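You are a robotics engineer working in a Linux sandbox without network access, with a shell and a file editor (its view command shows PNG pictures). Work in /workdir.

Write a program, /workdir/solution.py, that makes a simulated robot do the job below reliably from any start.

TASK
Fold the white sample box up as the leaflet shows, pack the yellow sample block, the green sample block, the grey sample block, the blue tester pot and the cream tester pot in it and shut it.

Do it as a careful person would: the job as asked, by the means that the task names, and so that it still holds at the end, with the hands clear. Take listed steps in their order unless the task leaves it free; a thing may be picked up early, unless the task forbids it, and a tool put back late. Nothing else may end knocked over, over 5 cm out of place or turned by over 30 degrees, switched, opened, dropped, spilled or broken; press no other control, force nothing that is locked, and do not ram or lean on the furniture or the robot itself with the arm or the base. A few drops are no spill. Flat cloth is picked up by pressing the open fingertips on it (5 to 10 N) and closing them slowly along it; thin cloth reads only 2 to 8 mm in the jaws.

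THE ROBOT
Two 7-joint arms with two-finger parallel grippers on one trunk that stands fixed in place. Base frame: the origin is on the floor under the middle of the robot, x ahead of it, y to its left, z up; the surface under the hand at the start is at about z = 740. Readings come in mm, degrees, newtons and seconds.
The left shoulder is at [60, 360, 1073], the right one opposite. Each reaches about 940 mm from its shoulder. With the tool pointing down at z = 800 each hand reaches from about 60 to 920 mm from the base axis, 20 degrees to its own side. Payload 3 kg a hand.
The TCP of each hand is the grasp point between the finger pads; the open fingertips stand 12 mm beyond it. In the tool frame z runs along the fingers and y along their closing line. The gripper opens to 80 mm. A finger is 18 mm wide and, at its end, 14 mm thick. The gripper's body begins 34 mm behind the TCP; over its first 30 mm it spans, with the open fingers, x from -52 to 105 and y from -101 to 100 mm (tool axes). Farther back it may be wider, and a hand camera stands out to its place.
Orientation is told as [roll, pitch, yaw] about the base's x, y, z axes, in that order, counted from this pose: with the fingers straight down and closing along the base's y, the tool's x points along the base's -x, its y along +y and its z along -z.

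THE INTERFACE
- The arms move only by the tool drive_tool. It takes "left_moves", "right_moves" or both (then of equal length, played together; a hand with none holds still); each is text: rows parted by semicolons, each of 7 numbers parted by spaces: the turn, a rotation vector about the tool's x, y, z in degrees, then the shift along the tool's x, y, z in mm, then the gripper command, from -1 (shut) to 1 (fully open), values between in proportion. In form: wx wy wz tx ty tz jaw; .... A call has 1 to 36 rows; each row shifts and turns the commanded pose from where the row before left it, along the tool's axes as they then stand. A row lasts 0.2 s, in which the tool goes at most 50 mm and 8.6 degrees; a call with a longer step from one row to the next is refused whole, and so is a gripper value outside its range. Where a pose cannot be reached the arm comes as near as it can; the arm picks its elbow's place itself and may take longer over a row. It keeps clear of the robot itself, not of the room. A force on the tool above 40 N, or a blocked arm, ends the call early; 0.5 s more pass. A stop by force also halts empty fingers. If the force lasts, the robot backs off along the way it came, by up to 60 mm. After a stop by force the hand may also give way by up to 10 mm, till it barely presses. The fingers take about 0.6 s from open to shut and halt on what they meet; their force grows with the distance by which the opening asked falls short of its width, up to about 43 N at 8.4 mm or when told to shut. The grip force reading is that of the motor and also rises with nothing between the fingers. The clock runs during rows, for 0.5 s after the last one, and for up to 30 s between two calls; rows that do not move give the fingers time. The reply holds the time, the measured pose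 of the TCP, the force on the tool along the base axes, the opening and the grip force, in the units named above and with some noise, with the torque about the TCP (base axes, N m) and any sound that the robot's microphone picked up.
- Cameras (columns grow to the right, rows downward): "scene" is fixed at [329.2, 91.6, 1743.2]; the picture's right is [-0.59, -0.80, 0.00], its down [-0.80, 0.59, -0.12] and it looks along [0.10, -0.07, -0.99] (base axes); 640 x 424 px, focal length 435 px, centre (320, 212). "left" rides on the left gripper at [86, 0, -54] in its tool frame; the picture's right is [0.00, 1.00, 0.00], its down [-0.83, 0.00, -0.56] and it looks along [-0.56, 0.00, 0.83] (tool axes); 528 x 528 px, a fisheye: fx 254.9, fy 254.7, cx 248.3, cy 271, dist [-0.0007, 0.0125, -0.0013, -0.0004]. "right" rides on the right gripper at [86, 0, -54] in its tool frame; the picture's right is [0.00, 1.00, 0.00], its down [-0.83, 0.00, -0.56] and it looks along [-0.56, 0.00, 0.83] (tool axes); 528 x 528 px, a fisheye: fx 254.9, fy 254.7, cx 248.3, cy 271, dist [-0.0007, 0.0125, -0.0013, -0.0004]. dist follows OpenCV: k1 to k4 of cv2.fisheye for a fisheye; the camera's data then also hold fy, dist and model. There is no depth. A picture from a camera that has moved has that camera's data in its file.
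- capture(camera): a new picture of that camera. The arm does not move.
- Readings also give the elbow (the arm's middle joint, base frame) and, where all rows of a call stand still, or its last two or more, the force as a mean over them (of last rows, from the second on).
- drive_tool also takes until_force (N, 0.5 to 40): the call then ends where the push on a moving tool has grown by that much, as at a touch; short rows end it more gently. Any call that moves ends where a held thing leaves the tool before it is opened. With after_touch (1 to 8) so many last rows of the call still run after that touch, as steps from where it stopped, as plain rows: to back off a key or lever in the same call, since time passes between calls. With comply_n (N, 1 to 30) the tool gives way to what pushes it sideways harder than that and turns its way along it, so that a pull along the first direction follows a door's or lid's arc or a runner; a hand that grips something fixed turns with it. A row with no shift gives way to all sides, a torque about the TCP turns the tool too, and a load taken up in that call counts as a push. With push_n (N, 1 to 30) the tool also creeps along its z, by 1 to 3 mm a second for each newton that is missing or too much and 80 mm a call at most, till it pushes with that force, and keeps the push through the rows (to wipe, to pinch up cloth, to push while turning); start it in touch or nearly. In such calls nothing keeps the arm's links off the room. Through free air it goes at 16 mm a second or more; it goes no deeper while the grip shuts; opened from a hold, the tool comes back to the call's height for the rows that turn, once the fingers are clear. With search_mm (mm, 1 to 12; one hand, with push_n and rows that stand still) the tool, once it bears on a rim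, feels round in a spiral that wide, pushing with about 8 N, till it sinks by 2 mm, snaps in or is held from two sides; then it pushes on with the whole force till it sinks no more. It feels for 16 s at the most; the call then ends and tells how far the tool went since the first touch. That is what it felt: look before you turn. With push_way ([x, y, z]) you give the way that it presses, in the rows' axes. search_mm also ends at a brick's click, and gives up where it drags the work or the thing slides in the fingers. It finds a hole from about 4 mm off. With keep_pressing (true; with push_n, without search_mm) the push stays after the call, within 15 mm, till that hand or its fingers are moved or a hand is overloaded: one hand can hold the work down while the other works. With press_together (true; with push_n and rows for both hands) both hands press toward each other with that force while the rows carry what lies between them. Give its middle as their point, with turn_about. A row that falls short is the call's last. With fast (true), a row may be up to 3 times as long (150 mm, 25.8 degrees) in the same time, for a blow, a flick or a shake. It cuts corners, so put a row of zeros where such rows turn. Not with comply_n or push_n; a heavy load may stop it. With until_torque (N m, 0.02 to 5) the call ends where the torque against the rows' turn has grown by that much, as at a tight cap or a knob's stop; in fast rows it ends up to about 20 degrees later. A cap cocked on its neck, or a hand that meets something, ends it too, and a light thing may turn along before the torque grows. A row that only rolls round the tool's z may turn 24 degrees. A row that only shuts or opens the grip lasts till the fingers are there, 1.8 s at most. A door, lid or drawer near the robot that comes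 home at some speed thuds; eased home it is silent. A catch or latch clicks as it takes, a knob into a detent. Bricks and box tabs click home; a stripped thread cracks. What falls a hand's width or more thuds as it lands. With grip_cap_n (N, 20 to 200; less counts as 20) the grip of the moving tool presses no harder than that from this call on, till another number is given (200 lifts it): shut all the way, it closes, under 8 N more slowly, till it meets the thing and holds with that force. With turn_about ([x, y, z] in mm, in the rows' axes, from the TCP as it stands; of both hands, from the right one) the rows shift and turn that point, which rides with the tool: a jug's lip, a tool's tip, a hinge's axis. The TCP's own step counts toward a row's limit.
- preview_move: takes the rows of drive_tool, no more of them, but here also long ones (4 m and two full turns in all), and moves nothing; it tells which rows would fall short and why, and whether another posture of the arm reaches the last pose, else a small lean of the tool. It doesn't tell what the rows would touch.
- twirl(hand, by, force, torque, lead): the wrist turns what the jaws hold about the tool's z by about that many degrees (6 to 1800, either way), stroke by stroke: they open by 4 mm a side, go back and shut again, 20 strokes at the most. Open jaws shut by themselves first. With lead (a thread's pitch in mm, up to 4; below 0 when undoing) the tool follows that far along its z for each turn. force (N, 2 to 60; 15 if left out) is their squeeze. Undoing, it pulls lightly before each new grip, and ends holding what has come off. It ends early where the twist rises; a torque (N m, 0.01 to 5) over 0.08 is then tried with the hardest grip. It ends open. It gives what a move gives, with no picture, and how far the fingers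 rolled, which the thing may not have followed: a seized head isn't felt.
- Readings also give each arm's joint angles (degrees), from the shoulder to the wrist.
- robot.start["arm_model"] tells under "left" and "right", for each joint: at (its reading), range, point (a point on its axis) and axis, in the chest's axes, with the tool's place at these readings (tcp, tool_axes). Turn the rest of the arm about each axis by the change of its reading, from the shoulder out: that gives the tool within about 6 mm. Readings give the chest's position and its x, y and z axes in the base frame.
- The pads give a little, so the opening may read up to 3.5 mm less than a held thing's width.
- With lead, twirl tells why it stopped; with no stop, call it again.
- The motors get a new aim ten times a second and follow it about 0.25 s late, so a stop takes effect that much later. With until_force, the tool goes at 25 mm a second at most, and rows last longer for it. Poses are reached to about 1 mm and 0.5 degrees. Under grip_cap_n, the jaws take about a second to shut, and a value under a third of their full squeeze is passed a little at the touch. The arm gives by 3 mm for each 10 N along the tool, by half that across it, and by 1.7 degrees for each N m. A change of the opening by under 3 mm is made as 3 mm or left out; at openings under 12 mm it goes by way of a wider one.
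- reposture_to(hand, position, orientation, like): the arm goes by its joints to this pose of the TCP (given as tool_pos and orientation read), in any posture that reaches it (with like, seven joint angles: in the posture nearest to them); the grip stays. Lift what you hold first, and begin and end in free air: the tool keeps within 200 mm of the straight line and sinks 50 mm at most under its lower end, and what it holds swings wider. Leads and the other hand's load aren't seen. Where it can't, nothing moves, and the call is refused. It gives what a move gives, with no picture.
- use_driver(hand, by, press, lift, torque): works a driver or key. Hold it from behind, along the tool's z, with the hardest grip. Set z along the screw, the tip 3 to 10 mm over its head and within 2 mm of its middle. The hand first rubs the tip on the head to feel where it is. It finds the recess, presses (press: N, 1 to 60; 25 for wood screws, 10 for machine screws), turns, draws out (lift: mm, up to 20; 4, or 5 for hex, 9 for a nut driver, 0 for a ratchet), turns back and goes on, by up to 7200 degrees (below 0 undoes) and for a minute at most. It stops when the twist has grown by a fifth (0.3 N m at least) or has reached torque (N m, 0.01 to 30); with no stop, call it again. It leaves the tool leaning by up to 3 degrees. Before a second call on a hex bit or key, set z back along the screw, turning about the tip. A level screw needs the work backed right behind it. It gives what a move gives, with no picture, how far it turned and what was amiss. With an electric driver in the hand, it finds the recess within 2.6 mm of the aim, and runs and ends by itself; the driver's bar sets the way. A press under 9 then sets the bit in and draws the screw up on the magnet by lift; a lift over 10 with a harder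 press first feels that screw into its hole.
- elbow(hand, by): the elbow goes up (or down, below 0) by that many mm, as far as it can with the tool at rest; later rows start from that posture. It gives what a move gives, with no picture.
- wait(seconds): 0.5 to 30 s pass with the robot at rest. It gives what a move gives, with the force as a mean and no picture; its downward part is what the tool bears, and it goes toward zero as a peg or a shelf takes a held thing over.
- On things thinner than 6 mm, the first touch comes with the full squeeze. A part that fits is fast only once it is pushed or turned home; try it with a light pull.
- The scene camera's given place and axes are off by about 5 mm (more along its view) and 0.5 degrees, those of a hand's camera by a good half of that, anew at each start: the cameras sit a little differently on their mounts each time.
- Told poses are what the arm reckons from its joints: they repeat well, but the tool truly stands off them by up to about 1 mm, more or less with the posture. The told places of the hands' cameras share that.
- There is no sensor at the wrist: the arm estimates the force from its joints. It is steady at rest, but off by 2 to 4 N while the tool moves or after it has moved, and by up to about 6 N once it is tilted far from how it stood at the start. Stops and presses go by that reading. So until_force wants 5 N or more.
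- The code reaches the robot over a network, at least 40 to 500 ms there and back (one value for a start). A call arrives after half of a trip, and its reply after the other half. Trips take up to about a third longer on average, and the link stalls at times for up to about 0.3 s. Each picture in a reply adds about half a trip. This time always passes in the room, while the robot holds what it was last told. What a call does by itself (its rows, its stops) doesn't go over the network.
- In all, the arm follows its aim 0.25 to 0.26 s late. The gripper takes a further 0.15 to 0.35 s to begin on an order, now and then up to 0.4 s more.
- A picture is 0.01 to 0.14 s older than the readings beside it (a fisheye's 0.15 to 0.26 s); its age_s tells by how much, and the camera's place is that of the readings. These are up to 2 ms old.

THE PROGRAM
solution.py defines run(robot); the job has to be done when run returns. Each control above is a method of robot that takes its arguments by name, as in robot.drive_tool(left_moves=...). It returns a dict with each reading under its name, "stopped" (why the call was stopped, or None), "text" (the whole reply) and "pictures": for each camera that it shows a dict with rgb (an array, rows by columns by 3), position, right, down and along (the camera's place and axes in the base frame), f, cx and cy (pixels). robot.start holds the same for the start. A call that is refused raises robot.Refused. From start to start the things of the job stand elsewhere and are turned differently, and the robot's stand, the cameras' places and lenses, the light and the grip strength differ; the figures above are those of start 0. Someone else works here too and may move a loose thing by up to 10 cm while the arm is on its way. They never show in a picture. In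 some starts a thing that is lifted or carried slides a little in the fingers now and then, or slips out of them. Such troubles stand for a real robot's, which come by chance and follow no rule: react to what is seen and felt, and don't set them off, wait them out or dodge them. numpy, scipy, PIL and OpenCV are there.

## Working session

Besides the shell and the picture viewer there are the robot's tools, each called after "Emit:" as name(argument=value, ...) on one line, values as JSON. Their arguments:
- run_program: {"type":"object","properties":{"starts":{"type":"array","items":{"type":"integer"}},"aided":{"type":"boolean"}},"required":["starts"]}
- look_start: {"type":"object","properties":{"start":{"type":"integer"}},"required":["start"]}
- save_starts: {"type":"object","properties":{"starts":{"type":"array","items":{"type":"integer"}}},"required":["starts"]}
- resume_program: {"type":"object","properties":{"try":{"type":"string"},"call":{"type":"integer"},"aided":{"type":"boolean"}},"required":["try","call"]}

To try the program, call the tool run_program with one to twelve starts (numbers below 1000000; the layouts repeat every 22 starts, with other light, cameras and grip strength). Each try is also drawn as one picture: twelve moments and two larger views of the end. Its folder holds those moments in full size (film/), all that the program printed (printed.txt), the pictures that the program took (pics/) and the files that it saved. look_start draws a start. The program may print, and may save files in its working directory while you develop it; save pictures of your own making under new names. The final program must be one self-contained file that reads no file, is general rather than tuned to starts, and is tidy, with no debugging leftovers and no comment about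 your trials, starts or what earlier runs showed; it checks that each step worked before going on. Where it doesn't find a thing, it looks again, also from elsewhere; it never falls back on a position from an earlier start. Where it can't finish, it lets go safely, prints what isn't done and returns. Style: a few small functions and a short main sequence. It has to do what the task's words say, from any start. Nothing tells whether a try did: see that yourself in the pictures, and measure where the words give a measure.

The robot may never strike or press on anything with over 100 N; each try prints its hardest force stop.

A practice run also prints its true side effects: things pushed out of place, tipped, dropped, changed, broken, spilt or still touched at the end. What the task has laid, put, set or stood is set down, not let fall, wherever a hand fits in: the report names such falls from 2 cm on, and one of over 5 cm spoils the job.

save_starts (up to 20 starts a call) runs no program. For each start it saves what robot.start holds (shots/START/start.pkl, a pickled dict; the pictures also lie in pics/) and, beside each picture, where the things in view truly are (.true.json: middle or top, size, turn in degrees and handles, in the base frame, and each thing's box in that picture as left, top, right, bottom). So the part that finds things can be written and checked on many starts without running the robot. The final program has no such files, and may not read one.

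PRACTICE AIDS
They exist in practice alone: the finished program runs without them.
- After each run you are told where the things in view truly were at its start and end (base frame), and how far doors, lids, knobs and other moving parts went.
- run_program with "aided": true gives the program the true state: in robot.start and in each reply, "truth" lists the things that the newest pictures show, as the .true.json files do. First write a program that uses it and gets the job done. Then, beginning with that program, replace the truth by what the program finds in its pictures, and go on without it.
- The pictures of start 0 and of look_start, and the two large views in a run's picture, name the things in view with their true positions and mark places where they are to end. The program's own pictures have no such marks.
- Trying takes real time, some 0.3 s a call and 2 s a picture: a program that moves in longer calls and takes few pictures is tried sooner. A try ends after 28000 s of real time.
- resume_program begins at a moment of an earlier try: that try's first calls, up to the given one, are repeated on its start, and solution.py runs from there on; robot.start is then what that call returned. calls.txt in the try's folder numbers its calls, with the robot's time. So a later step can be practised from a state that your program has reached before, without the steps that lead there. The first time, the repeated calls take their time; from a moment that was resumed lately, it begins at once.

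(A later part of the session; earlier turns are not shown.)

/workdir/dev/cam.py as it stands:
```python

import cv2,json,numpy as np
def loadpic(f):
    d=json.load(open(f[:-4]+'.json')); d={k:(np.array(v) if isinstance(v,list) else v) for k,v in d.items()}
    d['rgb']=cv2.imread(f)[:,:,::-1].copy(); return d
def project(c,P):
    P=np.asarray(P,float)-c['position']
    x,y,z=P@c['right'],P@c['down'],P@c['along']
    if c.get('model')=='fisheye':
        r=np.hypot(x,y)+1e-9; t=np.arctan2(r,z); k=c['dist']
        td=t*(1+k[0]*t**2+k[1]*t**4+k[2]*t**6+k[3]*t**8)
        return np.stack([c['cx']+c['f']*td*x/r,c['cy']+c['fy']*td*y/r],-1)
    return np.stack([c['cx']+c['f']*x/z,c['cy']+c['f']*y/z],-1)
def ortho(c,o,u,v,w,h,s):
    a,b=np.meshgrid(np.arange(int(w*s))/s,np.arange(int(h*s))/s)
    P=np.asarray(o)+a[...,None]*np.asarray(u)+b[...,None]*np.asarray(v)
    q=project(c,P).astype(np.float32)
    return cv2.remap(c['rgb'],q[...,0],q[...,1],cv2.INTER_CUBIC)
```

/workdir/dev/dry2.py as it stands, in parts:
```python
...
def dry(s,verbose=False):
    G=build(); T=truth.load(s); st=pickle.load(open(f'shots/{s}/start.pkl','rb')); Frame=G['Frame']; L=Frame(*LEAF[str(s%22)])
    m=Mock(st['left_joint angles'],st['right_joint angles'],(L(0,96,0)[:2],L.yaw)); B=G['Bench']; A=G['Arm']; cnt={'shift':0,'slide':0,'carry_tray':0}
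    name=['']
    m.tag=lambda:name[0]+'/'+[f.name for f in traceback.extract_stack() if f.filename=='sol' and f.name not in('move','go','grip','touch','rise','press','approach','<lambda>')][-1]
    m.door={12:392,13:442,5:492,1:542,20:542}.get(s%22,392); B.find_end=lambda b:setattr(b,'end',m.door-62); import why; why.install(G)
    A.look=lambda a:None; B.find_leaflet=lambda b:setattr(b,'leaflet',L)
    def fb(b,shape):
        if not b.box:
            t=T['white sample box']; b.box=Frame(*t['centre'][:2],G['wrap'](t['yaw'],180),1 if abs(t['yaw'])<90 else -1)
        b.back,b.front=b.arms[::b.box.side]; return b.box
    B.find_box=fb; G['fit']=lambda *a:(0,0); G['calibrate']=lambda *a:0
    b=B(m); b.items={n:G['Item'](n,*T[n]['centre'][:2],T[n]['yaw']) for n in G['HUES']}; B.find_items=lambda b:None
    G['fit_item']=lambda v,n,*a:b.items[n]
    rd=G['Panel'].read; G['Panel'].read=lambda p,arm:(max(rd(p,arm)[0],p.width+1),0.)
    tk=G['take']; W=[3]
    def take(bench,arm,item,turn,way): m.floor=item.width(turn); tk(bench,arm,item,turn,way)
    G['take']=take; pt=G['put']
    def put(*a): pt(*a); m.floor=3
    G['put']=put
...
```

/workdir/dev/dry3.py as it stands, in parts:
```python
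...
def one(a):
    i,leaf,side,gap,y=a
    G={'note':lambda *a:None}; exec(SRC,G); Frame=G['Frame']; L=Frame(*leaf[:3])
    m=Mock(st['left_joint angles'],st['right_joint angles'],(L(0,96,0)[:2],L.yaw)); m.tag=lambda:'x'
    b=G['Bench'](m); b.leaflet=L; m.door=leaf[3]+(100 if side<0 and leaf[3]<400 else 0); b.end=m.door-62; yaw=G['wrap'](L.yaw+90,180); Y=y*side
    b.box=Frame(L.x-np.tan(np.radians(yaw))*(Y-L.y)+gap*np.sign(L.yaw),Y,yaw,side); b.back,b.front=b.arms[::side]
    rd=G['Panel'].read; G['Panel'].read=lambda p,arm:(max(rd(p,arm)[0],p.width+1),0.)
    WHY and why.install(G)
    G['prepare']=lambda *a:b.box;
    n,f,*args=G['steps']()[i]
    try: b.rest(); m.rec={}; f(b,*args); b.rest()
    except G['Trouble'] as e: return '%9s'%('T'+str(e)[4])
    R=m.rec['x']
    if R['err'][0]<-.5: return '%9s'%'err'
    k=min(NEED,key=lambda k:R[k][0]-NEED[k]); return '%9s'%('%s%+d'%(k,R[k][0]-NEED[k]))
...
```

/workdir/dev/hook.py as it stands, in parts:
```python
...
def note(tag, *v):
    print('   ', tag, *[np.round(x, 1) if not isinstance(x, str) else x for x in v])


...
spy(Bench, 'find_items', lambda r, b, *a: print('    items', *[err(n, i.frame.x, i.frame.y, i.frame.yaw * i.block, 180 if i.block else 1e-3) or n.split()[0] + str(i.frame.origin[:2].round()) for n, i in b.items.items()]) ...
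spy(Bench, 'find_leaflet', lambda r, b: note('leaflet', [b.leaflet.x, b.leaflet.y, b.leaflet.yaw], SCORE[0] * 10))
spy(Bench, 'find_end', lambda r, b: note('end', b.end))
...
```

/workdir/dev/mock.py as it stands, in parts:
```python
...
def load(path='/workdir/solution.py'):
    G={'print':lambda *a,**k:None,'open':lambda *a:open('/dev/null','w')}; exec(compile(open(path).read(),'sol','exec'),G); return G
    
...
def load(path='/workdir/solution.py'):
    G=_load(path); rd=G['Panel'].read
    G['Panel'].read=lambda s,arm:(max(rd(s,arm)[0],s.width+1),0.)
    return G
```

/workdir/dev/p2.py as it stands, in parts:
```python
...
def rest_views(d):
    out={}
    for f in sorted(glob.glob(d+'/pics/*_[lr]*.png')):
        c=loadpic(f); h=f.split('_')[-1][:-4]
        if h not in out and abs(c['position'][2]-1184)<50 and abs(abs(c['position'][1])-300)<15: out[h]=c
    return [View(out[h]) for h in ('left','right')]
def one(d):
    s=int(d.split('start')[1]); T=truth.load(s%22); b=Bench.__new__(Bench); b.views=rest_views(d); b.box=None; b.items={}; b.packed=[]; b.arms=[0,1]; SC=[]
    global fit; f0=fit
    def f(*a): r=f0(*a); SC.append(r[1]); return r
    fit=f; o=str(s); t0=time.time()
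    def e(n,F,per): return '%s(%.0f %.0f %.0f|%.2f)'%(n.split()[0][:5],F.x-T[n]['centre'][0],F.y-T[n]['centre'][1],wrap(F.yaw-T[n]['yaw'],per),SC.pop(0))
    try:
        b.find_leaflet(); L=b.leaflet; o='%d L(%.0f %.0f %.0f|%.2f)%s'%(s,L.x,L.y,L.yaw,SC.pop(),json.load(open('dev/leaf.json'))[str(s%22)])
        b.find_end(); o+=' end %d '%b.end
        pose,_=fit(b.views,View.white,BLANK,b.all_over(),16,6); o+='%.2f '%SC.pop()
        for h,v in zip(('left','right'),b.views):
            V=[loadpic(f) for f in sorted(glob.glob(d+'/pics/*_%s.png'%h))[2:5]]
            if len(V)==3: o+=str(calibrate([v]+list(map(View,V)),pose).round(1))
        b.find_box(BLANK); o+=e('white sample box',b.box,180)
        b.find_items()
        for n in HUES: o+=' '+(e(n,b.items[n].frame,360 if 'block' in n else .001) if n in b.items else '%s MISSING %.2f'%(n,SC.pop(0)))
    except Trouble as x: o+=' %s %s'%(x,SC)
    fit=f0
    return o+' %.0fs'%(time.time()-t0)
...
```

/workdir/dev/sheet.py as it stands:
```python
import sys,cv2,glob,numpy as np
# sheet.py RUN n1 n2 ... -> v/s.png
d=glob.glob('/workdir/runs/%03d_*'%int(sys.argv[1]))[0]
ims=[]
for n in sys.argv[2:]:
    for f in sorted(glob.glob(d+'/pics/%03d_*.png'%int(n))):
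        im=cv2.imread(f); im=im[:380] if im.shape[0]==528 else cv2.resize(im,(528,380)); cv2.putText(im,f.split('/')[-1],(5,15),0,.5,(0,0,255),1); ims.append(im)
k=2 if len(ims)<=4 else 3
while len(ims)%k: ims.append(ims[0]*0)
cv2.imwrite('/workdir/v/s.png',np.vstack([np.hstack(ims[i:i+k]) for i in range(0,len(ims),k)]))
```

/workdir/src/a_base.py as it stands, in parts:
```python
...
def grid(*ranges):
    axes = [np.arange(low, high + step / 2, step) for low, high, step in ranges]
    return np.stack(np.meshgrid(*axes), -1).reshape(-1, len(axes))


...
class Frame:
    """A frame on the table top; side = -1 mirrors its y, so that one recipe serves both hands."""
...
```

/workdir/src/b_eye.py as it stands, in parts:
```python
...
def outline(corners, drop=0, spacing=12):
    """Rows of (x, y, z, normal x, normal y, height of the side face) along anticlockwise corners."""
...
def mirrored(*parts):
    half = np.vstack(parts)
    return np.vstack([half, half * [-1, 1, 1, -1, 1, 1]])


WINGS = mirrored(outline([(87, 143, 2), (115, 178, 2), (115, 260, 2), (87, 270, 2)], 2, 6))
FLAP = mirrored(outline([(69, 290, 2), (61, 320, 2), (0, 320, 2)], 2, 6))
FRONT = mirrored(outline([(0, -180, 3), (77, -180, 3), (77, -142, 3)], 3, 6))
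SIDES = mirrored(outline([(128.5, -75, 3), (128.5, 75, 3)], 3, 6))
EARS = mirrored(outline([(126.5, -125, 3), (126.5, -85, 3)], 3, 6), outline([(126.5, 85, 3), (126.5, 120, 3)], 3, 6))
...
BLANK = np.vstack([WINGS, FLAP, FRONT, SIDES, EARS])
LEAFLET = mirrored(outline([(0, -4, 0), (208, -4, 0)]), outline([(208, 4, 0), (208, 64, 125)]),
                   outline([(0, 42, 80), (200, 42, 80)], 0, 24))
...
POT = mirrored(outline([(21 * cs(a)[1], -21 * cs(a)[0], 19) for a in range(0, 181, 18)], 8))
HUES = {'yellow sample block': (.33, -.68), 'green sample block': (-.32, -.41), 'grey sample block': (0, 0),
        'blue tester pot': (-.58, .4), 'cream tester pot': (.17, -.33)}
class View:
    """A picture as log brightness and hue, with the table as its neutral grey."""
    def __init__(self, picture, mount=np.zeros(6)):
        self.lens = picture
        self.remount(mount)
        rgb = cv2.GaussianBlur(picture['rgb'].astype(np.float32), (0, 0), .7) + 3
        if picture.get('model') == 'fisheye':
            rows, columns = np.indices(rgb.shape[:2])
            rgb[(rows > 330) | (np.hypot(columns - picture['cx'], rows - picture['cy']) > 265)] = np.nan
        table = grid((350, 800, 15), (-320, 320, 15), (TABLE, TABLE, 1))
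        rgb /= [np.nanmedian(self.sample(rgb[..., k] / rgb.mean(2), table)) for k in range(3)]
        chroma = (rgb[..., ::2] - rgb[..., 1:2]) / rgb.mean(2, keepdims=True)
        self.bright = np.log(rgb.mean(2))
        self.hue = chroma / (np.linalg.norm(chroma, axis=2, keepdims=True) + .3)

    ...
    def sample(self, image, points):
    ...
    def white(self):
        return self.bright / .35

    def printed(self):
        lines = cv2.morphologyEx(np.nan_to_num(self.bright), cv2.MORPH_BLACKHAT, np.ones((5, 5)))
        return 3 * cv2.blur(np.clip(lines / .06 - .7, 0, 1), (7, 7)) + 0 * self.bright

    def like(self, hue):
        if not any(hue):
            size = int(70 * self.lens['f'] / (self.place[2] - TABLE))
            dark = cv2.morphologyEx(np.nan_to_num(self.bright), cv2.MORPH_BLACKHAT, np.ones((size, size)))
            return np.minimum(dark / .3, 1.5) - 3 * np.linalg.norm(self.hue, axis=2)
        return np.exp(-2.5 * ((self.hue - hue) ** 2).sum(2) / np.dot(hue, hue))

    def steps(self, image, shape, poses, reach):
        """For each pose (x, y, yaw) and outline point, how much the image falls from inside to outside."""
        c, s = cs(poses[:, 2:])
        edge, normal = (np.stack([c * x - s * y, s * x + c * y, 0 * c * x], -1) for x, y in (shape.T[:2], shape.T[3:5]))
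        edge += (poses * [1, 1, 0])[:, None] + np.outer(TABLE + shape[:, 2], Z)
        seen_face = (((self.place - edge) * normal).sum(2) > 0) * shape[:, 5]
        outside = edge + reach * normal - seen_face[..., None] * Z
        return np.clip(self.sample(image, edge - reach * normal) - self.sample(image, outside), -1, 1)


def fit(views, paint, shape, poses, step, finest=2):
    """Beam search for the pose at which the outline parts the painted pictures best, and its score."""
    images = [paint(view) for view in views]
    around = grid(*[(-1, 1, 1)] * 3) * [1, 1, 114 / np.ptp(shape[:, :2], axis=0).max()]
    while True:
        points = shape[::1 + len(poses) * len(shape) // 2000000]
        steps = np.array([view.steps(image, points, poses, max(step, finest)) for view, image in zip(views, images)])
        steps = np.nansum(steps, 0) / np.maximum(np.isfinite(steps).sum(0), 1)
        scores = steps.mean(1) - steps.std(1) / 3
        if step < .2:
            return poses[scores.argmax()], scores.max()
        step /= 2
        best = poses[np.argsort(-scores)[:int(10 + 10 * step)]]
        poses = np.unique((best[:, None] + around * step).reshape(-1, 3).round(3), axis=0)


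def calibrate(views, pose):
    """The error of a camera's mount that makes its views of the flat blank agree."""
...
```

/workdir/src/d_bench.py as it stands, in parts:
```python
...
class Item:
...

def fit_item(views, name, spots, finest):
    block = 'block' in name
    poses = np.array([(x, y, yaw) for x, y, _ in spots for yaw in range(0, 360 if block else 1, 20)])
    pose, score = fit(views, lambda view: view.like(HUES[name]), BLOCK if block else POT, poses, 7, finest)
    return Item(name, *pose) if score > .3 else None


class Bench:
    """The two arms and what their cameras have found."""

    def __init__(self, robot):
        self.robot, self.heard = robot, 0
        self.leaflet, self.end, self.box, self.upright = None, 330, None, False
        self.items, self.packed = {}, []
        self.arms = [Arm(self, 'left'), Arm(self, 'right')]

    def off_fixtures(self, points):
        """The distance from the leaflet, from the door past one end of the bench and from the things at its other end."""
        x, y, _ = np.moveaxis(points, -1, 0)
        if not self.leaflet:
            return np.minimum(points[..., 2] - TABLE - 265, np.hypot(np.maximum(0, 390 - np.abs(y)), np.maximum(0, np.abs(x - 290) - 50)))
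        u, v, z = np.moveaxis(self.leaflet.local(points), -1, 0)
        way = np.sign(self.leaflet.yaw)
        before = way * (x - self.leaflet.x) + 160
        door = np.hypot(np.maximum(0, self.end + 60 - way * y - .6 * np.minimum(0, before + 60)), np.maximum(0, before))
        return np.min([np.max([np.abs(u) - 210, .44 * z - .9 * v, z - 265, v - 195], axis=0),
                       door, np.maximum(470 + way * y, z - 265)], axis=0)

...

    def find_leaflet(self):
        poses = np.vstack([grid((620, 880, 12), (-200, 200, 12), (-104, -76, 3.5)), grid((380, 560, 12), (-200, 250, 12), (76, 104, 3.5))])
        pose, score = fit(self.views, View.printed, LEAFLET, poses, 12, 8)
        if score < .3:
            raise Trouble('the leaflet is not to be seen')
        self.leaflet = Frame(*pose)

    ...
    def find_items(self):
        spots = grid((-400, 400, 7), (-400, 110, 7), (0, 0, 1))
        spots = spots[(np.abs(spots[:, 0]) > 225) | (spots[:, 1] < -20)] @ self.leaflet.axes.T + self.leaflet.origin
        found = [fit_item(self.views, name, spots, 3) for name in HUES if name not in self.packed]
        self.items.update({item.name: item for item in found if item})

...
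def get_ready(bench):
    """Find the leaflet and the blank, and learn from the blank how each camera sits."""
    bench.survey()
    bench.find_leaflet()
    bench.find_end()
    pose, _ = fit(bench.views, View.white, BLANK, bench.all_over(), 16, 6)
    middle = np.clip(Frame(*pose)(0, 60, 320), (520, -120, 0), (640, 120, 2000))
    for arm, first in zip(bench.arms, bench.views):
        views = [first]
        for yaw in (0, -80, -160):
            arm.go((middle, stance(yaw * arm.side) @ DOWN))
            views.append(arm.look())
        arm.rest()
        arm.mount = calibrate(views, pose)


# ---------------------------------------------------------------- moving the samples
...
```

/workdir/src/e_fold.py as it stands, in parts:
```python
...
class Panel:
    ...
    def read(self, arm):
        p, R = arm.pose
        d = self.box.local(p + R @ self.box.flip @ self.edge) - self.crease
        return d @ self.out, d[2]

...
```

View /workdir/v/s.png

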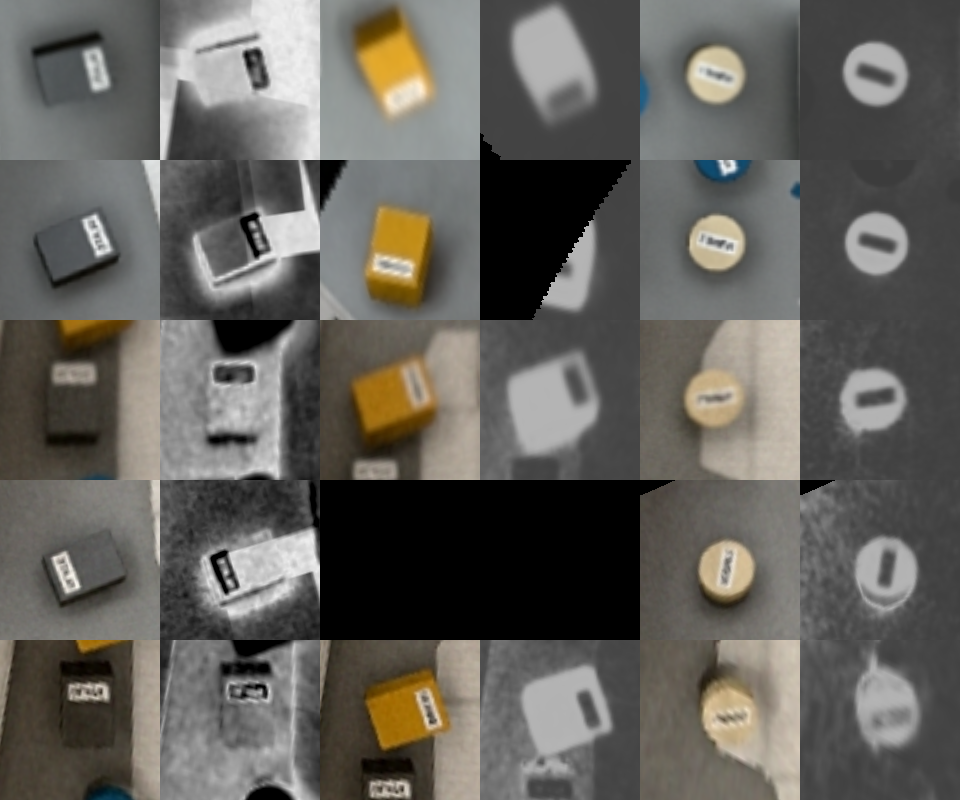

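```bash
cd /workdir && python3 - <<'EOF'
p='/workdir/src/b_eye.py'; s=open(p).read()
a=s.index("BLOCK = "); b=s.index("POT = ")
s=s[:a]+'''LABEL = mirrored(outline([(0, -22.5, 18), (15, -22.5, 18), (15, -9.5, 18), (0, -9.5, 18)], 0, 5))
BLOCK = np.vstack([mirrored(outline([(0, -27.5, 18), (20, -27.5, 18), (20, 27.5, 18), (0, 27.5, 18)], 18, 5)), LABEL * [1, 1, 1, -1, -1, 1]])
'''+s[b:]
a=s.index("        if not any(hue):"); b=s.index("        return np.exp(-2.5")
s=s[:a]+s[b:]
s=s.replace("""    def like(self, hue):
        return np.exp(-2.5""","""    def pale(self):
        return cv2.blur(self.bright, (2, 2), anchor=(0, 0)) * 0 + self.bright / .5 + 4 * np.linalg.norm(cv2.blur(self.hue, (3, 3)), axis=2)

    def like(self, hue):
        return 2 * np.exp(-2.5""").replace("cv2.blur(self.bright, (2, 2), anchor=(0, 0)) * 0 + ","")
s=s.replace("> 265)] = np.nan","> 285)] = np.nan").replace("/ rgb.mean(2, keepdims=True)\n","/ (rgb.mean(2, keepdims=True) + 10)\n")
s=s.replace("return np.clip(self.sample(image, edge - reach * normal) - self.sample(image, outside), -1, 1)","return np.tanh(self.sample(image, edge - reach * normal) - self.sample(image, outside))")
s=s.replace("def fit(views, paint, shape, poses, step, finest=2):","def fit(views, paint, shape, poses, step, finest=3.5, sense=np.array):")
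s=s.replace("steps = np.array([view.steps","steps = sense([view.steps")
open(p,'w').write(s)
p='/workdir/src/d_bench.py'; s=open(p).read()
a=s.index("def fit_item"); b=s.index("class Bench")
s=s[:a]+'''def fit_item(views, name, spots, finest):
    """Find a sample by its hue; the grey one, which hardly differs from the table, by its label and its edges."""
    block = 'block' in name
    poses = np.array([(x, y, yaw) for x, y, _ in spots for yaw in range(0, 360 if block else 1, 20)])
    if any(HUES[name]):
        pose, score = fit(views, lambda view: view.like(HUES[name]), BLOCK if block else POT, poses, 7, finest)
    else:
        pose, score = fit(views, View.pale, LABEL, poses, 5, finest)
        poses = np.array([pose, [*Frame(*pose)(0, -32, 0)[:2], pose[2] + 180]])
        pose, _ = fit(views, lambda view: view.bright / .15, BLOCK * [1, 1, 1, 1, 1, 0], poses, 2, finest, np.abs)
    return Item(name, *pose) if score > .3 else None


'''+s[b:]
open(p,'w').write(s)
p='/workdir/dev/p2.py'; s=open(p).read()
s=s.replace("b.find_items()\n","b.find_items(); SC.pop(3)\n"); open(p,'w').write(s)
EOF
export OMP_NUM_THREADS=1; python3 dev/p2.py 51 52 2>&1 | tail
```

```text
4 L(679 -41 -92|0.32)[688, -40, -91.0] end 444 0.64 [ 3.5 -2.8  2.1 -1.3 -1.5  0.8][3.7 3.4 5.3 1.4 0.3 0.5]white(1 0 -1|0.61) yello(1 1 -0|0.65) green(-1 -1 -1|0.67) grey(2 -115 117|0.73) blue(0 0 -0|0.66) cream(0 -0 0|0.65) 17s
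1 L(456 141 85|0.43)[452, 125, 85.0] end 488 0.78 [-2.  -0.4 -0.9 -1.4  0.7 -0.7]white(-4 -1 1|0.60) yello(-3 -3 3|0.40) green(-5 -5 1|0.47) grey(47 205 -48|0.75) blue(-2 0 0|0.45) cream(-2 0 0|0.46) 15s
12 L(461 -38 94|0.35)[447, -2, 98.0] end 340 0.82 [ 4.5 -2.9 -3.1  1.  -3.7 -0.4][ 0.4  1.5  5.2  0.3 -0.6  1.7]white(-1 -2 0|0.76) yello(1 0 0|0.83) green(1 -1 1|0.87) grey(-32 -352 52|0.66) blue(-0 -0 0|0.90) cream(-0 -0 0|0.52) 20s
19 L(734 -24 -93|0.38)[741, 28, -92] end 388 0.77 [-0.6  3.2 -0.4 -0.5 -0.2 -0.3]white(0 -0 -0|0.71) yello(-2 -1 -1|0.71) green(-1 -1 -1|0.63) grey(53 -255 -27|0.70) blue(-1 1 0|0.77) cream(-3 1 -0|0.73) 13s
5 L(517 7 98|0.33)[502, 42, 98.0] end 440 0.69 [ 2.6 -0.2  8.4 -1.1 -1.4  0.2]white(3 -4 0|0.58) yello(5 -2 -1|0.42) green(2 -3 1|0.52) grey(54 220 -5|0.65) blue(4 -4 -0|0.49) cream(-0 0 -0|0.46) 11s
```

```bash
cd /workdir && python3 - <<'EOF'
p='/workdir/src/b_eye.py'; s=open(p).read()
s=s.replace("return self.bright / .5 + 4 * np.linalg.norm(cv2.blur(self.hue, (3, 3)), axis=2)","return np.where(np.linalg.norm(cv2.blur(self.hue, (3, 3)), axis=2) < .22, self.bright / .5, np.nan)")
a=s.index("    def printed"); b=s.index("    def pale")
s=s[:a]+s[b:]
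a=s.index("LEAFLET = "); b=s.index("LABEL = ")
s=s[:a]+"LEAFLET = mirrored(outline([(0, 0, 0), (210, 0, 0), (210, 73, 150)], 0, 8))\n"+s[b:]
open(p,'w').write(s)
p='/workdir/src/d_bench.py'; s=open(p).read()
s=s.replace("View.printed, LEAFLET, poses, 12, 8","View.white, LEAFLET, poses, 12, 5"); open(p,'w').write(s)
EOF
export OMP_NUM_THREADS=1; python3 dev/p2.py 51 52 2>&1 | tail
```

```text
4 L(689 -31 -92|0.44)[688, -40, -91.0] end 444 0.64 [ 3.5 -2.8  2.1 -1.3 -1.5  0.8][3.7 3.4 5.3 1.4 0.3 0.5]white(1 0 -1|0.61) yello(1 1 -0|0.65) green(-1 -1 -1|0.67) grey sample block MISSING 0.28 blue(0 0 -0|0.66) cream(0 -0 0|0.65) 18s
1 L(449 130 86|0.65)[452, 125, 85.0] end 488 0.78 [-2.  -0.4 -0.9 -1.4  0.7 -0.7]white(-4 -1 1|0.60) yello(-3 -3 3|0.40) green(-5 -5 1|0.47) grey(113 82 90|0.32) blue(-2 0 0|0.45) cream(-2 1 -0|0.46) 16s
12 L(443 -17 97|0.35)[447, -2, 98.0] end 340 0.82 [ 4.5 -2.9 -3.1  1.  -3.7 -0.4][ 0.4  1.5  5.2  0.3 -0.6  1.7]white(-1 -2 0|0.76) yello(1 0 0|0.83) green(1 -1 1|0.87) grey sample block MISSING 0.27 blue(-0 -0 0|0.90) cream(-0 -0 0|0.52) 14s
19 L(744 -7 -93|0.42)[741, 28, -92] end 388 0.77 [-0.6  3.2 -0.4 -0.5 -0.2 -0.3]white(0 -0 -0|0.71) yello(-2 -1 -1|0.71) green(-1 -1 -1|0.63) grey(-238 206 -110|0.36) blue(-1 1 0|0.77) cream(-3 1 -0|0.73) 14s
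5 the leaflet is not to be seen [np.float64(0.2790136348398869)] 1s
```

```bash
cd /workdir && sed -i 's/^LEAFLET = .*/LEAFLET = outline([(-210, 0, 0), (210, 0, 0)], 0, 6)/' src/b_eye.py && sed -i 's/View.white, LEAFLET, poses, 12, 5/View.white, LEAFLET, poses, 12, 4/' src/d_bench.py && cat > /tmp/a.py <<'EOF'
import sys; sys.argv=['x']; exec(open('dev/p2.py').read().split("if __name__")[0])
for r in ('051_start4','052_start1','052_start5','052_start12','052_start19'):
    V=rest_views('runs/'+r); T=truth.load(int(r.split('start')[1])); t=T['grey sample block']; p=np.array([[*t['centre'][:2],t['yaw']]])
    b=Bench.__new__(Bench); b.views=V; poses = np.vstack([grid((620, 880, 12), (-200, 200, 12), (-104, -76, 3.5)), grid((380, 560, 12), (-200, 250, 12), (76, 104, 3.5))])
    print(r,*[np.round(x,2) for x in fit(V,View.white,LEAFLET,poses,12,4)])
    for v in V:
        o=[]
        for paint in (View.pale,lambda v:v.bright/.5):
            q,sc=fit([v],paint,LABEL,p+grid((-6,6,2),(-6,6,2),(0,0,1)),2,3.5); o+=[(q-p[0]).round(),round(sc,2)]
        P=Frame(*q)(0,-16,18)+grid((-20,20,4),(-12,12,4),(0,0,1))@Frame(*q).axes.T
        print('  ',*o,np.percentile(v.sample(np.linalg.norm(cv2.blur(v.hue,(3,3)),axis=2),P),[50,90]).round(2))
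EOF
python3 /tmp/a.py
```

```text
051_start4 [688.25 -45.69 -91.33] 0.9
   [-8. -8. -7.] 0.0 [ 2. -2. -0.] 0.93 [nan nan]
   [-8. -8. -7.] 0.0 [-4. -4.  0.] 0.9 [nan nan]
052_start1 [448.25 129.44  85.06] 0.96
   [-8. -8. -7.] 0.0 [-3.  2. -1.] 0.91 [nan nan]
   [-8. -8. -7.] 0.0 [-6. -8. -2.] 0.94 [nan nan]
052_start5 [613.25  91.75 -97.1 ] 0.35
   [-8. -8. -7.] 0.0 [-5. -4.  0.] 0.9 [nan nan]
   [-8. -8. -7.] 0.0 [ 6. -5.  0.] 0.98 [nan nan]
052_start12 [442.06  -8.38  97.92] 0.65
   [-8. -8. -7.] 0.0 [4. 3. 0.] 0.94 [nan nan]
   [-8. -8. -7.] 0.0 [-5.  0. -1.] 0.89 [nan nan]
052_start19 [743.38 -18.88 -92.26] 0.89
   [-8. -8. -7.] 0.0 [-4.  3.  1.] 0.93 [nan nan]
   [-8. -8. -7.] 0.0 [-1.  1. -1.] 0.9 [nan nan]
```

```bash
cd /workdir && python3 - <<'EOF'
p='/workdir/src/b_eye.py'; s=open(p).read()
s=s.replace("cv2.blur(self.hue, (3, 3))","cv2.GaussianBlur(self.hue, (3, 3), 1)"); open(p,'w').write(s)
p='/workdir/src/d_bench.py'; s=open(p).read()
s=s.replace("def find_leaflet(self):","def find_leaflet(self, finest):").replace("LEAFLET, poses, 12, 4)","LEAFLET, poses, 12, finest)").replace("bench.find_leaflet()\n","bench.find_leaflet(8)\n")
s=s.replace("""        arm.mount = calibrate(views, pose)
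""","""        arm.mount = calibrate(views, pose)
    bench.find_leaflet(4)
""")
open(p,'w').write(s)
p='/workdir/dev/p2.py'; s=open(p).read(); s=s.replace("b.find_leaflet()","b.find_leaflet(8)"); open(p,'w').write(s)
p='/workdir/dev/dry2.py'; s=open(p).read(); s=s.replace("B.find_leaflet=lambda b:","B.find_leaflet=lambda b,f:").replace("G['fit']=lambda *a:(0,0)","G['fit']=lambda *a:([*T['white sample box']['centre'][:2],T['white sample box']['yaw']],0)"); open(p,'w').write(s)
p='/workdir/dev/hook.py'; s=open(p).read(); s=s.replace("lambda r, b: note('leaflet'","lambda r, b, f: note('leaflet'"); open(p,'w').write(s)
EOF
export OMP_NUM_THREADS=1; python3 dev/p2.py 51 52 2>&1 | tail
```

```text
4 L(689 -42 -92|0.94)[688, -40, -91.0] end 444 0.64 [ 3.5 -2.8  2.1 -1.3 -1.5  0.8][3.7 3.4 5.3 1.4 0.3 0.5]white(1 0 -1|0.61) yello(1 1 -0|0.65) green(-1 -1 -1|0.67) grey(-2 -1 -2|0.88) blue(0 0 -0|0.66) cream(0 -0 0|0.65) 13s
1 L(447 130 85|0.93)[452, 125, 85.0] end 488 0.78 [-2.  -0.4 -0.9 -1.4  0.7 -0.7]white(-4 -1 1|0.60) yello(-3 -3 3|0.40) green(-5 -5 1|0.47) grey(-7 -6 5|0.61) blue(-2 0 -0|0.45) cream(-1 0 -0|0.46) 13s
12 L(448 2 98|0.90)[447, -2, 98.0] end 340 0.82 [ 4.5 -2.9 -3.1  1.  -3.7 -0.4][ 0.4  1.5  5.2  0.3 -0.6  1.7]white(-1 -2 0|0.76) yello(1 0 0|0.83) green(1 -1 1|0.87) grey(-0 -0 -1|0.75) blue(-0 -0 0|0.90) cream(-0 -0 -0|0.52) 12s
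19 L(745 -18 -93|0.91)[741, 28, -92] end 388 0.77 [-0.6  3.2 -0.4 -0.5 -0.2 -0.3]white(0 -0 -0|0.71) yello(-2 -1 -1|0.71) green(-1 -1 -1|0.63) grey(-1 0 -1|0.89) blue(-1 1 0|0.77) cream(-3 1 -0|0.73) 13s
5 L(504 41 99|0.79)[502, 42, 98.0] end 440 0.69 [ 2.6 -0.2  8.4 -1.1 -1.4  0.2]white(3 -4 0|0.58) yello(5 -2 -1|0.42) green(2 -3 1|0.52) grey(2 0 -3|0.65) blue(4 -4 -0|0.49) cream(-0 0 -0|0.46) 11s
```

```bash
cd /workdir && sed -i 's/self.end + 60 - way/self.end + 50 - way/' src/d_bench.py && sed -i 's/m.door-62/m.door-52/' dev/dry2.py dev/dry3.py && ./mk 6
```

```text
(no output)
```

Emit:
run_program(starts=[4], aided=true)

```text
start 4: the program ran to its end; ended at 314 s after 141 calls; force stops 0; side effects: sample box lid is still touched; picture: runs/053_start4/film.png
truly, at the start (base frame, mm): white sample box middle [427.0, 6.0, 742.0], turned -2.0 degrees; yellow sample block middle [610.0, 242.0, 749.0], turned 153.0 degrees; white sample box inside top [427.0, 8.0, 743.0], turned -2.0 degrees; green sample block middle [634.0, 125.0, 749.0], turned -52.0 degrees; grey sample block middle [612.0, -97.0, 749.0], turned 76.0 degrees; blue tester pot middle [544.0, -192.0, 749.0], turned -110.0 degrees; cream tester pot middle [615.0, -207.0, 749.0], turned 18.0 degrees; white sample box right lid wing middle [531.0, 210.0, 741.0], turned to 0.0 degrees (shut 90.0, open 0.0); white sample box lid middle [435.0, 211.0, 741.0], turned to 0.1 degrees (shut 90.0, open 0.0); white sample box right back ear middle [536.0, 106.0, 742.0], turned to -0.0 degrees (shut 90.0, open 0.0); white sample box lid flap middle [440.0, 306.0, 741.0], turned to -0.0 degrees (shut 90.0, open 0.0); white sample box back wall middle [431.0, 111.0, 742.0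], turned to -0.1 degrees (shut 90.0, open 0.0); white sample box left lid wing middle [341.0, 218.0, 741.0], turned to 0.0 degrees (shut 90.0, open 0.0); white sample box left back ear middle [326.0, 115.0, 742.0], turned to -0.0 degrees (shut 90.0, open 0.0); white sample box right side middle [532.0, 1.0, 742.0], turned to -0.0 degrees (shut 90.0, open 0.0); white sample box right front ear middle [527.0, -106.0, 742.0], turned to 0.0 degrees (shut 90.0, open 0.0)
truly, at the end (base frame, mm): white sample box middle [428.0, -8.0, 742.0], turned -2.0 degrees; yellow sample block middle [610.0, 242.0, 749.0], turned 153.0 degrees; white sample box inside top [428.0, -7.0, 743.0], turned -2.0 degrees; green sample block middle [634.0, 125.0, 749.0], turned -52.0 degrees; grey sample block middle [612.0, -97.0, 749.0], turned 76.0 degrees; blue tester pot middle [482.0, -244.0, 749.0], turned -105.0 degrees; cream tester pot middle [615.0, -207.0, 749.0], turned 18.0 degrees; white sample box lid middle [435.0, 197.0, 741.0], turned to 0.0 degrees (shut 90.0, open 0.0); white sample box right side middle [533.0, -12.0, 744.0], turned to 5.7 degrees (shut 90.0, open 0.0); white sample box right front ear middle [529.0, -119.0, 744.0], turned to 0.0 degrees (shut 90.0, open 0.0); white sample box right lid wing middle [530.0, 197.0, 741.0], turned to 0.0 degrees (shut 90.0, open 0.0); white sample box left lid wing middle [340.0, 203.0, 741.0], turned to 0.0 degrees (shut 90.0, open 0.0); white sample box back wall middle [431.0, 97.0, 741.0], turned to -0.0 degrees (shut 90.0, open 0.0); white sample box lid flap middle [438.0, 292.0, 741.0], turned to 0.0 degrees (shut 90.0, open 0.0); white sample box front wall middle [425.0, -114.0, 742.0], turned to 0.0 degrees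 (shut 90.0, open 0.0); white sample box wall top middle [424.0, -140.0, 742.0], turned to -0.0 degrees (shut 90.0, open 0.0)
truly, parts that move: white sample box right lid wing turns from 90 (shut) to 0 (open) degrees: 0 at the start, 0 to 0 on the way, 0 at the end; white sample box lid turns from 90 (shut) to 0 (open) degrees: 0.1 at the start, 0 to 0.1 on the way, 0 at the end; white sample box right back ear turns from 90 (shut) to 0 (open) degrees: -0 at the start, -0 to -0 on the way, 0 at the end; white sample box lid flap turns from 90 (shut) to 0 (open) degrees: -0 at the start, -0 to -0 on the way, 0 at the end; white sample box back wall turns from 90 (shut) to 0 (open) degrees: -0.1 at the start, -0.1 to -0 on the way, -0 at the end; white sample box left lid wing turns from 90 (shut) to 0 (open) degrees: 0 at the start, 0 to 0 on the way, 0 at the end; white sample box left back ear turns from 90 (shut) to 0 (open) degrees: -0 at the start, -0 to -0 on the way, 0 at the end; white sample box right side turns from 90 (shut) to 0 (open) degrees: -0 at the start, -0 to 5.7 on the way, 5.7 at the end
": null, "upright": false, "packed": [], "heard": 0, "items": {}, "mounts": [[3.47, -2.78, 2.36, -1.12, -1.16, 0.38], [3.5, 3.04, 5.36, 1.33, 0.51, 0.52]]}
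== 1 fold the near side up t=59 cpu=11
    call 38 box [429.1   6.2  -2.3] score 0.60 white(2.1 0.2 -0.3)
    BOX [427.0, 6.0, 742.0] -2.0 0 
    items yellow(0.6 1.3 -0.1) green(-1.0 -0.6 -0.9) grey(-1.2 2.2 -0.7) blue(0.1 0.3 0.0) cream(-0.1 0.1 -0.0)
    call 53 box [428.7 -18.   -2.4] score 0.62 white(2.7 0.0 -0.4)
    BOX [426.0, -18.0, 742.0] -2.0 0 
    items yellow(0.6 1.3 -0.5) green(-1.1 -0.5 -0.3) grey(-1.3 1.5 -1.5) blue(0.2 0.3 0.0) cream(-0.1 0.1 -0.0)
    scoop 0.7 0.4 5.3 -1.5
STATE 2 {"call": 73, "leaflet": [689.19, -40.25, -91.5, 1], "end": 444.0, "box": [428.71, -18.0, -2.38, 1], "upright": false, "packed": [], "heard": 0, "items": {"yellow sample block": [610.57, 243.28, 152.47], "green sample block": [632.94, 124.46, 307.71], "grey sample block": [610.74, -95.5, 74.55], "blue tester pot": [544.17, -191.7, 2.74], "cream tester pot": [614.87, -206.87, -6.09]}, "mounts": [[3.47, -2.78, 2.36, -1.12, -1.16, 0.38], [3.5, 3.04, 5.36, 1.33, 0.51, 0.52]]}
== 2 fold the far side up t=164 cpu=23
    call 82 box [429.7 -20.   -2.2] score 0.82 white(0.7 0.0 -0.2)
    BOX [429.0, -20.0, 742.0] -2.0 0 
    items yellow(0.8 1.2 -0.5) green(-0.8 -0.7 -0.9) grey(-1.6 0.5 -2.1) blue(0.1 0.2 0.0) cream(0.2 -0.3 -0.0)
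    scoop 0.7 -2.9 5.4 -1.3
STATE 3 {"call": 104, "leaflet": [689.19, -40.25, -91.5, 1], "end": 444.0, "box": [429.71, -20.0, -2.15, 1], "upright": false, "packed": [], "heard": 0, "items": {"yellow sample block": [610.75, 243.2, 152.52], "green sample block": [633.23, 124.35, 307.08], "grey sample block": [610.43, -96.54, 433.93], "blue tester pot": [544.13, -191.81, 13.69], "cream tester pot": [615.16, -207.27, 3.35]}, "mounts": [[3.47, -2.78, 2.36, -1.12, -1.16, 0.38], [3.5, 3.04, 5.36, 1.33, 0.51, 0.52]]}
== 3 fold the front ears in t=247 cpu=28
    call 113 box [428.5 -21.8  -2.8] score 0.80 white(1.5 0.2 0.2)
    BOX [427.0, -22.0, 742.0] -3.0 0 
    items yellow(1.0 1.3 0.1) green(-0.7 -0.7 -0.7) grey(-1.4 0.8 -2.0) blue(0.4 0.3 0.0) cream(0.4 -0.1 -0.0)
    call 128 box [429.4  -8.   -1.9] score 0.80 white(1.4 0.0 0.1)
    BOX [428.0, -8.0, 742.0] -2.0 0 
    items yellow(0.8 1.3 -0.3) green(-0.6 -0.5 -0.7) grey(-1.3 1.8 1.8) blue(0.4 0.1 0.0) cream(0.3 0.0 -0.0)
FAILED Trouble('the ear was not held') [('fold_ears', 771), ('fold_ear', 759)]
    BOX [428.0, -8.0, 742.0] -2.0 0 rs=6
```

```bash
cd /workdir && ls runs/053_start4; sed -n 54,73p runs/053_start4/calls.txt | tr '\n' ';'; echo; grep -n "def scoop" -B2 -A32 dev/core.py; grep -n "Panel(" dev/fold.py dev/t12.py dev/t20.py dev/t28.py dev/t29.py dev/shut.py | cut -c1-220
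```

```text
calls.txt
film
film.png
pics
printed.txt
solution.py
54 100.4 s reposture_to;55 102.1 s drive_tool;56 103.3 s drive_tool;57 105.2 s drive_tool;58 106.9 s drive_tool;59 109.1 s reposture_to;60 110.5 s drive_tool;61 111.9 s drive_tool;62 113.5 s drive_tool;63 115.0 s drive_tool;64 115.9 s drive_tool;65 120.7 s drive_tool;66 122.0 s drive_tool;67 122.9 s drive_tool;68 128.1 s drive_tool;69 156.8 s wait;70 158.9 s drive_tool;71 160.1 s wait;72 161.5 s drive_tool;73 164.3 s reposture_to;
171-
172-
173:def scoop(arm, panel, top=45, give=5.5, more=2.5):
174-    L = panel.width
175-    arm.move(panel.at(L + 7, 60), jaw=panel.jaw)
176-    arm.move(panel.at(L + 7, 5))
177-    arm.move(panel.at(L + 7, -1), step=2)
178-    aim = L + 1.5 - give
179-    for _ in range(4):
180-        arm.move(panel.at(aim, -1), step=3)
181-        e, z0 = panel.read(arm)
182-        if abs(e - aim - give) < .7:
183-            break
184-        aim -= 1.1 * (give - e + aim)
185-    pre = e - aim
186-    u = panel.box.axes @ panel.out
187-    f = arm.force @ u
188-    def arc(a):
189-        c, s = cs(a)
190-        p = pre + more * np.interp(a, (0, 10, 22, 40), (0, 1, 1, -1))
191-        return panel.at(e - L + (L - p) * c, -1 + (L - p + p * c) * s)
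192-    arm.move(*map(arc, np.arange(0, 20, 85 / L)))
193-    hinges(arm.robot, 'scoop z0 %.1f edge %.1f pre %.1f f %.1f > %s' % (z0, e, pre, f, arm.force), (arm.name,))
194-    arm.move(*map(arc, np.arange(20, top + 2, 170 / L)))
195-    c, s = cs(top)
196-    hinges(arm.robot, '   end %.1f' % (arm.force @ (u * c + Z * s)), (arm.name,))
197-    arm.move(panel.at((L + 6) * c, (L + 6) * s), panel.at(L + 8, (L + 6) * s), step=10)
198-
199-
200-def lift(panel, low, end=80):
201-    L = panel.width
202-    return [panel.at((L - 4) * cs(a)[0], max(3, (L - 3) * cs(a)[1] - low - 5 * a / 90)) for a in range(10, end + 1, 7)]
203-
204-
205-def overbend(arm, panel, peak, dwell):
dev/t20.py:20:        P = Panel(B, (s * 77, 254), (s, 0), 38, RK)
dev/t28.py:5:    scoop(K, Panel(B, (0, 281.3), (0, 1), 39, stance(0, 0, 8), -3, 0), give=4.5, more=1.5)
dev/t28.py:6:    overbend(K, Panel(B, (0, 281.3), (0, 1), 39, stance(-90, -8), 0, 0, (-9, 0, TIP)), 96, .5)
dev/t28.py:13:        scoop(K, Panel(B, (s * 77, 240), (s, 0), 38, stance(-90, -8), -3, 0), give=4.5, more=1.5)
dev/t28.py:14:        overbend(K, Panel(B, (s * 77, 248), (s, 0), 38, stance(-90, -15), 0, 0), 160, 15)
```

```bash
cd /workdir && sed -n 153,171p dev/core.py; grep -n -i "def scoop" -A24 runs/023_start4/solution.py; grep -n "scoop(" runs/023_start4/solution.py runs/021_start4/solution.py runs/015_start4/solution.py| cut -c1-200; grep -n "class Panel" -A16 runs/023_start4/solution.py; grep -i scoop runs/0{15,21,22,23}_start4/printed.txt | head
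```

```text
class Panel:
    def __init__(self, box, crease, out, width, turn, wedge=1.8, jaw=80, edge=None):
        self.jaw = jaw
        self.box, self.crease, self.out, self.width = box, np.array([*crease, 0.0]), np.array([*out, 0.0]), width
        self.turn = rot(np.cross(Z, self.out), wedge) @ turn
        self.edge = np.array([low_corner(turn), (40 if jaw == 80 else -14 - jaw / 2) * np.sign(turn[:, 1] @ self.out), TIP]) if edge is None else np.array(edge)

    def at(self, u, z):
        return self.box.pose(self.crease + self.out * u + Z * z, self.turn, self.edge)

    def behind(self, angle, radius):
        c, s = cs(angle)
        return self.at(radius * c + 1.5 * s, 1.5 + radius * s - 1.5 * c)

    def read(self, arm):
        p, R = arm.pose
        d = self.box.local(p + R @ self.box.flip @ self.edge) - self.crease
        return d @ self.out, d[2]

207:def scoop(g, h, C, L, top=45, give=5.5):
208-    g.path(h, [C.at(L + 8, 65), C.at(L + 8, 5)], jaw=0)
209-    g.go(h, *C.at(L + 8, -4), until_force=5, step=2)
210-    z0 = C.read(g, h)[1]
211-    aim = L - give - 1
212-    for _ in range(4):
213-        g.go(h, *C.at(aim, z0 - 1.5), step=4)
214-        e = C.read(g, h)[0]
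215-        if e - aim > give - .5:
216-            break
217-        aim -= 1.3 * (give - e + aim)
218-    pre = e - aim + 2
219-    e += 2
220-    f = g.force(h) @ C.u
221-    def arc(a):
222-        c, s = cs(a)
223-        return C.at(e - L + (L - pre) * c, z0 + (L - pre + pre * c) * s)
224-    A = np.degrees(np.cumsum([1.6, 2.4] + [3.3] * 60) / L)
225-    g.path(h, [arc(a) for a in A[A < top + 2]])
226-    c, s = cs(top)
227-    print('scoop z0 %.1f edge %.1f pre %.1f f %.1f end %.1f' % (z0, e, pre, f, g.force(h) @ (C.u * c + Z * s)))
228-    g.path(h, [C.at((L + 6) * c, (L + 6) * s), C.at(L + 8, (L + 6) * s)], step=10)
229-
230-
231-def lift(C, L, low, end=80):
runs/023_start4/solution.py:207:def scoop(g, h, C, L, top=45, give=5.5):
runs/023_start4/solution.py:279:        scoop(g, F, C, 47)
runs/021_start4/solution.py:206:def scoop(g, h, C, L, top=55, pre=7.5):
runs/021_start4/solution.py:264:        scoop(g, F, Crease(B, s * 81.5, -28, (s, 0), RF), 47); g.go(F, B(s * 130, -70, 80))
runs/021_start4/printed.txt:scoop z0 0.3 edge 46.2 pre 14.6 end 8.8
runs/021_start4/printed.txt:scoop z0 0.3 edge 49.8 pre 9.1 end 0.2
runs/023_start4/printed.txt:scoop z0 0.5 edge 46.5 pre 7.5 f 12.0 end 7.0
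runs/023_start4/printed.txt:scoop z0 0.1 edge 44.2 pre 7.4 f 12.0 end 8.1
```

```bash
cd /workdir && cat > /tmp/a.py <<'EOF'
import sys; sys.argv=['x']; exec(open('dev/p2.py').read().split("if __name__")[0])
d='runs/053_start4'; M={'left':[3.47, -2.78, 2.36, -1.12, -1.16, 0.38],'right':[3.5, 3.04, 5.36, 1.33, 0.51, 0.52]}
F=sorted(glob.glob(d+'/pics/*_[lr]*.png'))[2:12]
G={'wingL':WINGS[WINGS[:,0]<0],'wingR':WINGS[WINGS[:,0]>0],'flap':FLAP[FLAP[:,4]>.9],'front':FRONT[FRONT[:,4]<-.9],'sideL':SIDES[SIDES[:,0]<0],'sideR':SIDES[SIDES[:,0]>0],'earL':EARS[EARS[:,0]<0],'earR':EARS[EARS[:,0]>0]}
print(' '*14,*G)
for f in F:
    h=f.split('_')[-1][:-4]; v=View(loadpic(f),np.array(M[h])); o=[]
    for n,S in G.items():
        T=np.arange(-6,6,.1); sc=[np.nanmean(v.steps(v.white(),S+np.c_[S[:,3:5]*t,0*S[:,:4]][:,[0,1,2,3,4,5]],np.array([[427.2,6.1,-2.2]]),3.5)) for t in T]
        o.append('%5.1f'%T[np.nanargmax(sc)] if np.isfinite(sc).any() else '    -')
    print(f.split('/')[-1].ljust(14),*o)
EOF
python3 /tmp/a.py 2>&1 | grep -v -i "warn\|sc=\|T=np"; python3 dev/sheet.py 53 45 47 16 31
```

```text
               wingL wingR flap front sideL sideR earL earR
010_left.png    -0.4   3.2   1.4  -1.3  -5.3   0.5  -3.0  -0.0
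012_right.png      -   2.7   1.6   1.5     -   0.1     -  -0.3
016_left.png    -0.0   2.9   0.5  -0.3  -2.6  -0.5  -2.7  -0.6
020_left.png     0.2   3.2  -0.3  -0.2  -1.1  -0.0  -1.3  -0.4
023_left.png     1.0   3.2   1.5  -0.5  -1.4   0.6  -1.8   0.1
031_right.png    0.5   2.9   0.6   0.5  -1.9  -0.4  -1.9  -0.7
035_right.png    0.8   2.8  -0.6   0.5  -0.6  -0.1  -1.0  -0.6
038_right.png    0.9   2.3   0.3   0.5  -1.8  -0.4  -1.9  -1.0
045_left.png    -0.5   3.4   1.6  -1.8  -4.7   0.5  -3.3   0.2
047_right.png      -   2.5   1.2   1.5     -  -0.1  -1.5  -0.6
```

```bash
cd /workdir && cat > /tmp/a.py <<'EOF'
import sys; sys.argv=['x']; exec(open('dev/p2.py').read().split("if __name__")[0])
d='runs/053_start4'; M={'left':[3.47, -2.78, 2.36, -1.12, -1.16, 0.38],'right':[3.5, 3.04, 5.36, 1.33, 0.51, 0.52]}
F=sorted(glob.glob(d+'/pics/*_[lr]*.png'))[4:10]; B=Frame(427.9,6.1,-2.3); k=3
P=grid((-150,150-1/k,1/k),(-200,340-1/k,1/k),(2.5,2.5,1))@B.axes.T+B.origin
I=np.nanmean([(lambda v:v.sample(np.exp(v.bright),P))(View(loadpic(f),np.array(M[f.split('_')[-1][:-4]]))) for f in F],0).reshape(540*k,300*k)
I=np.dstack([np.clip((I-60)*1.7,0,255)]*3).astype(np.uint8)
for x,y in BLANK[:,:2]: cv2.circle(I,(int(round((x+150)*k)),int(round((y+200)*k))),1,(0,0,255),-1)
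cv2.imwrite('v/s.png',np.rot90(I))
EOF
python3 /tmp/a.py 2>&1 | tail -3
```

```text
(no output)
```

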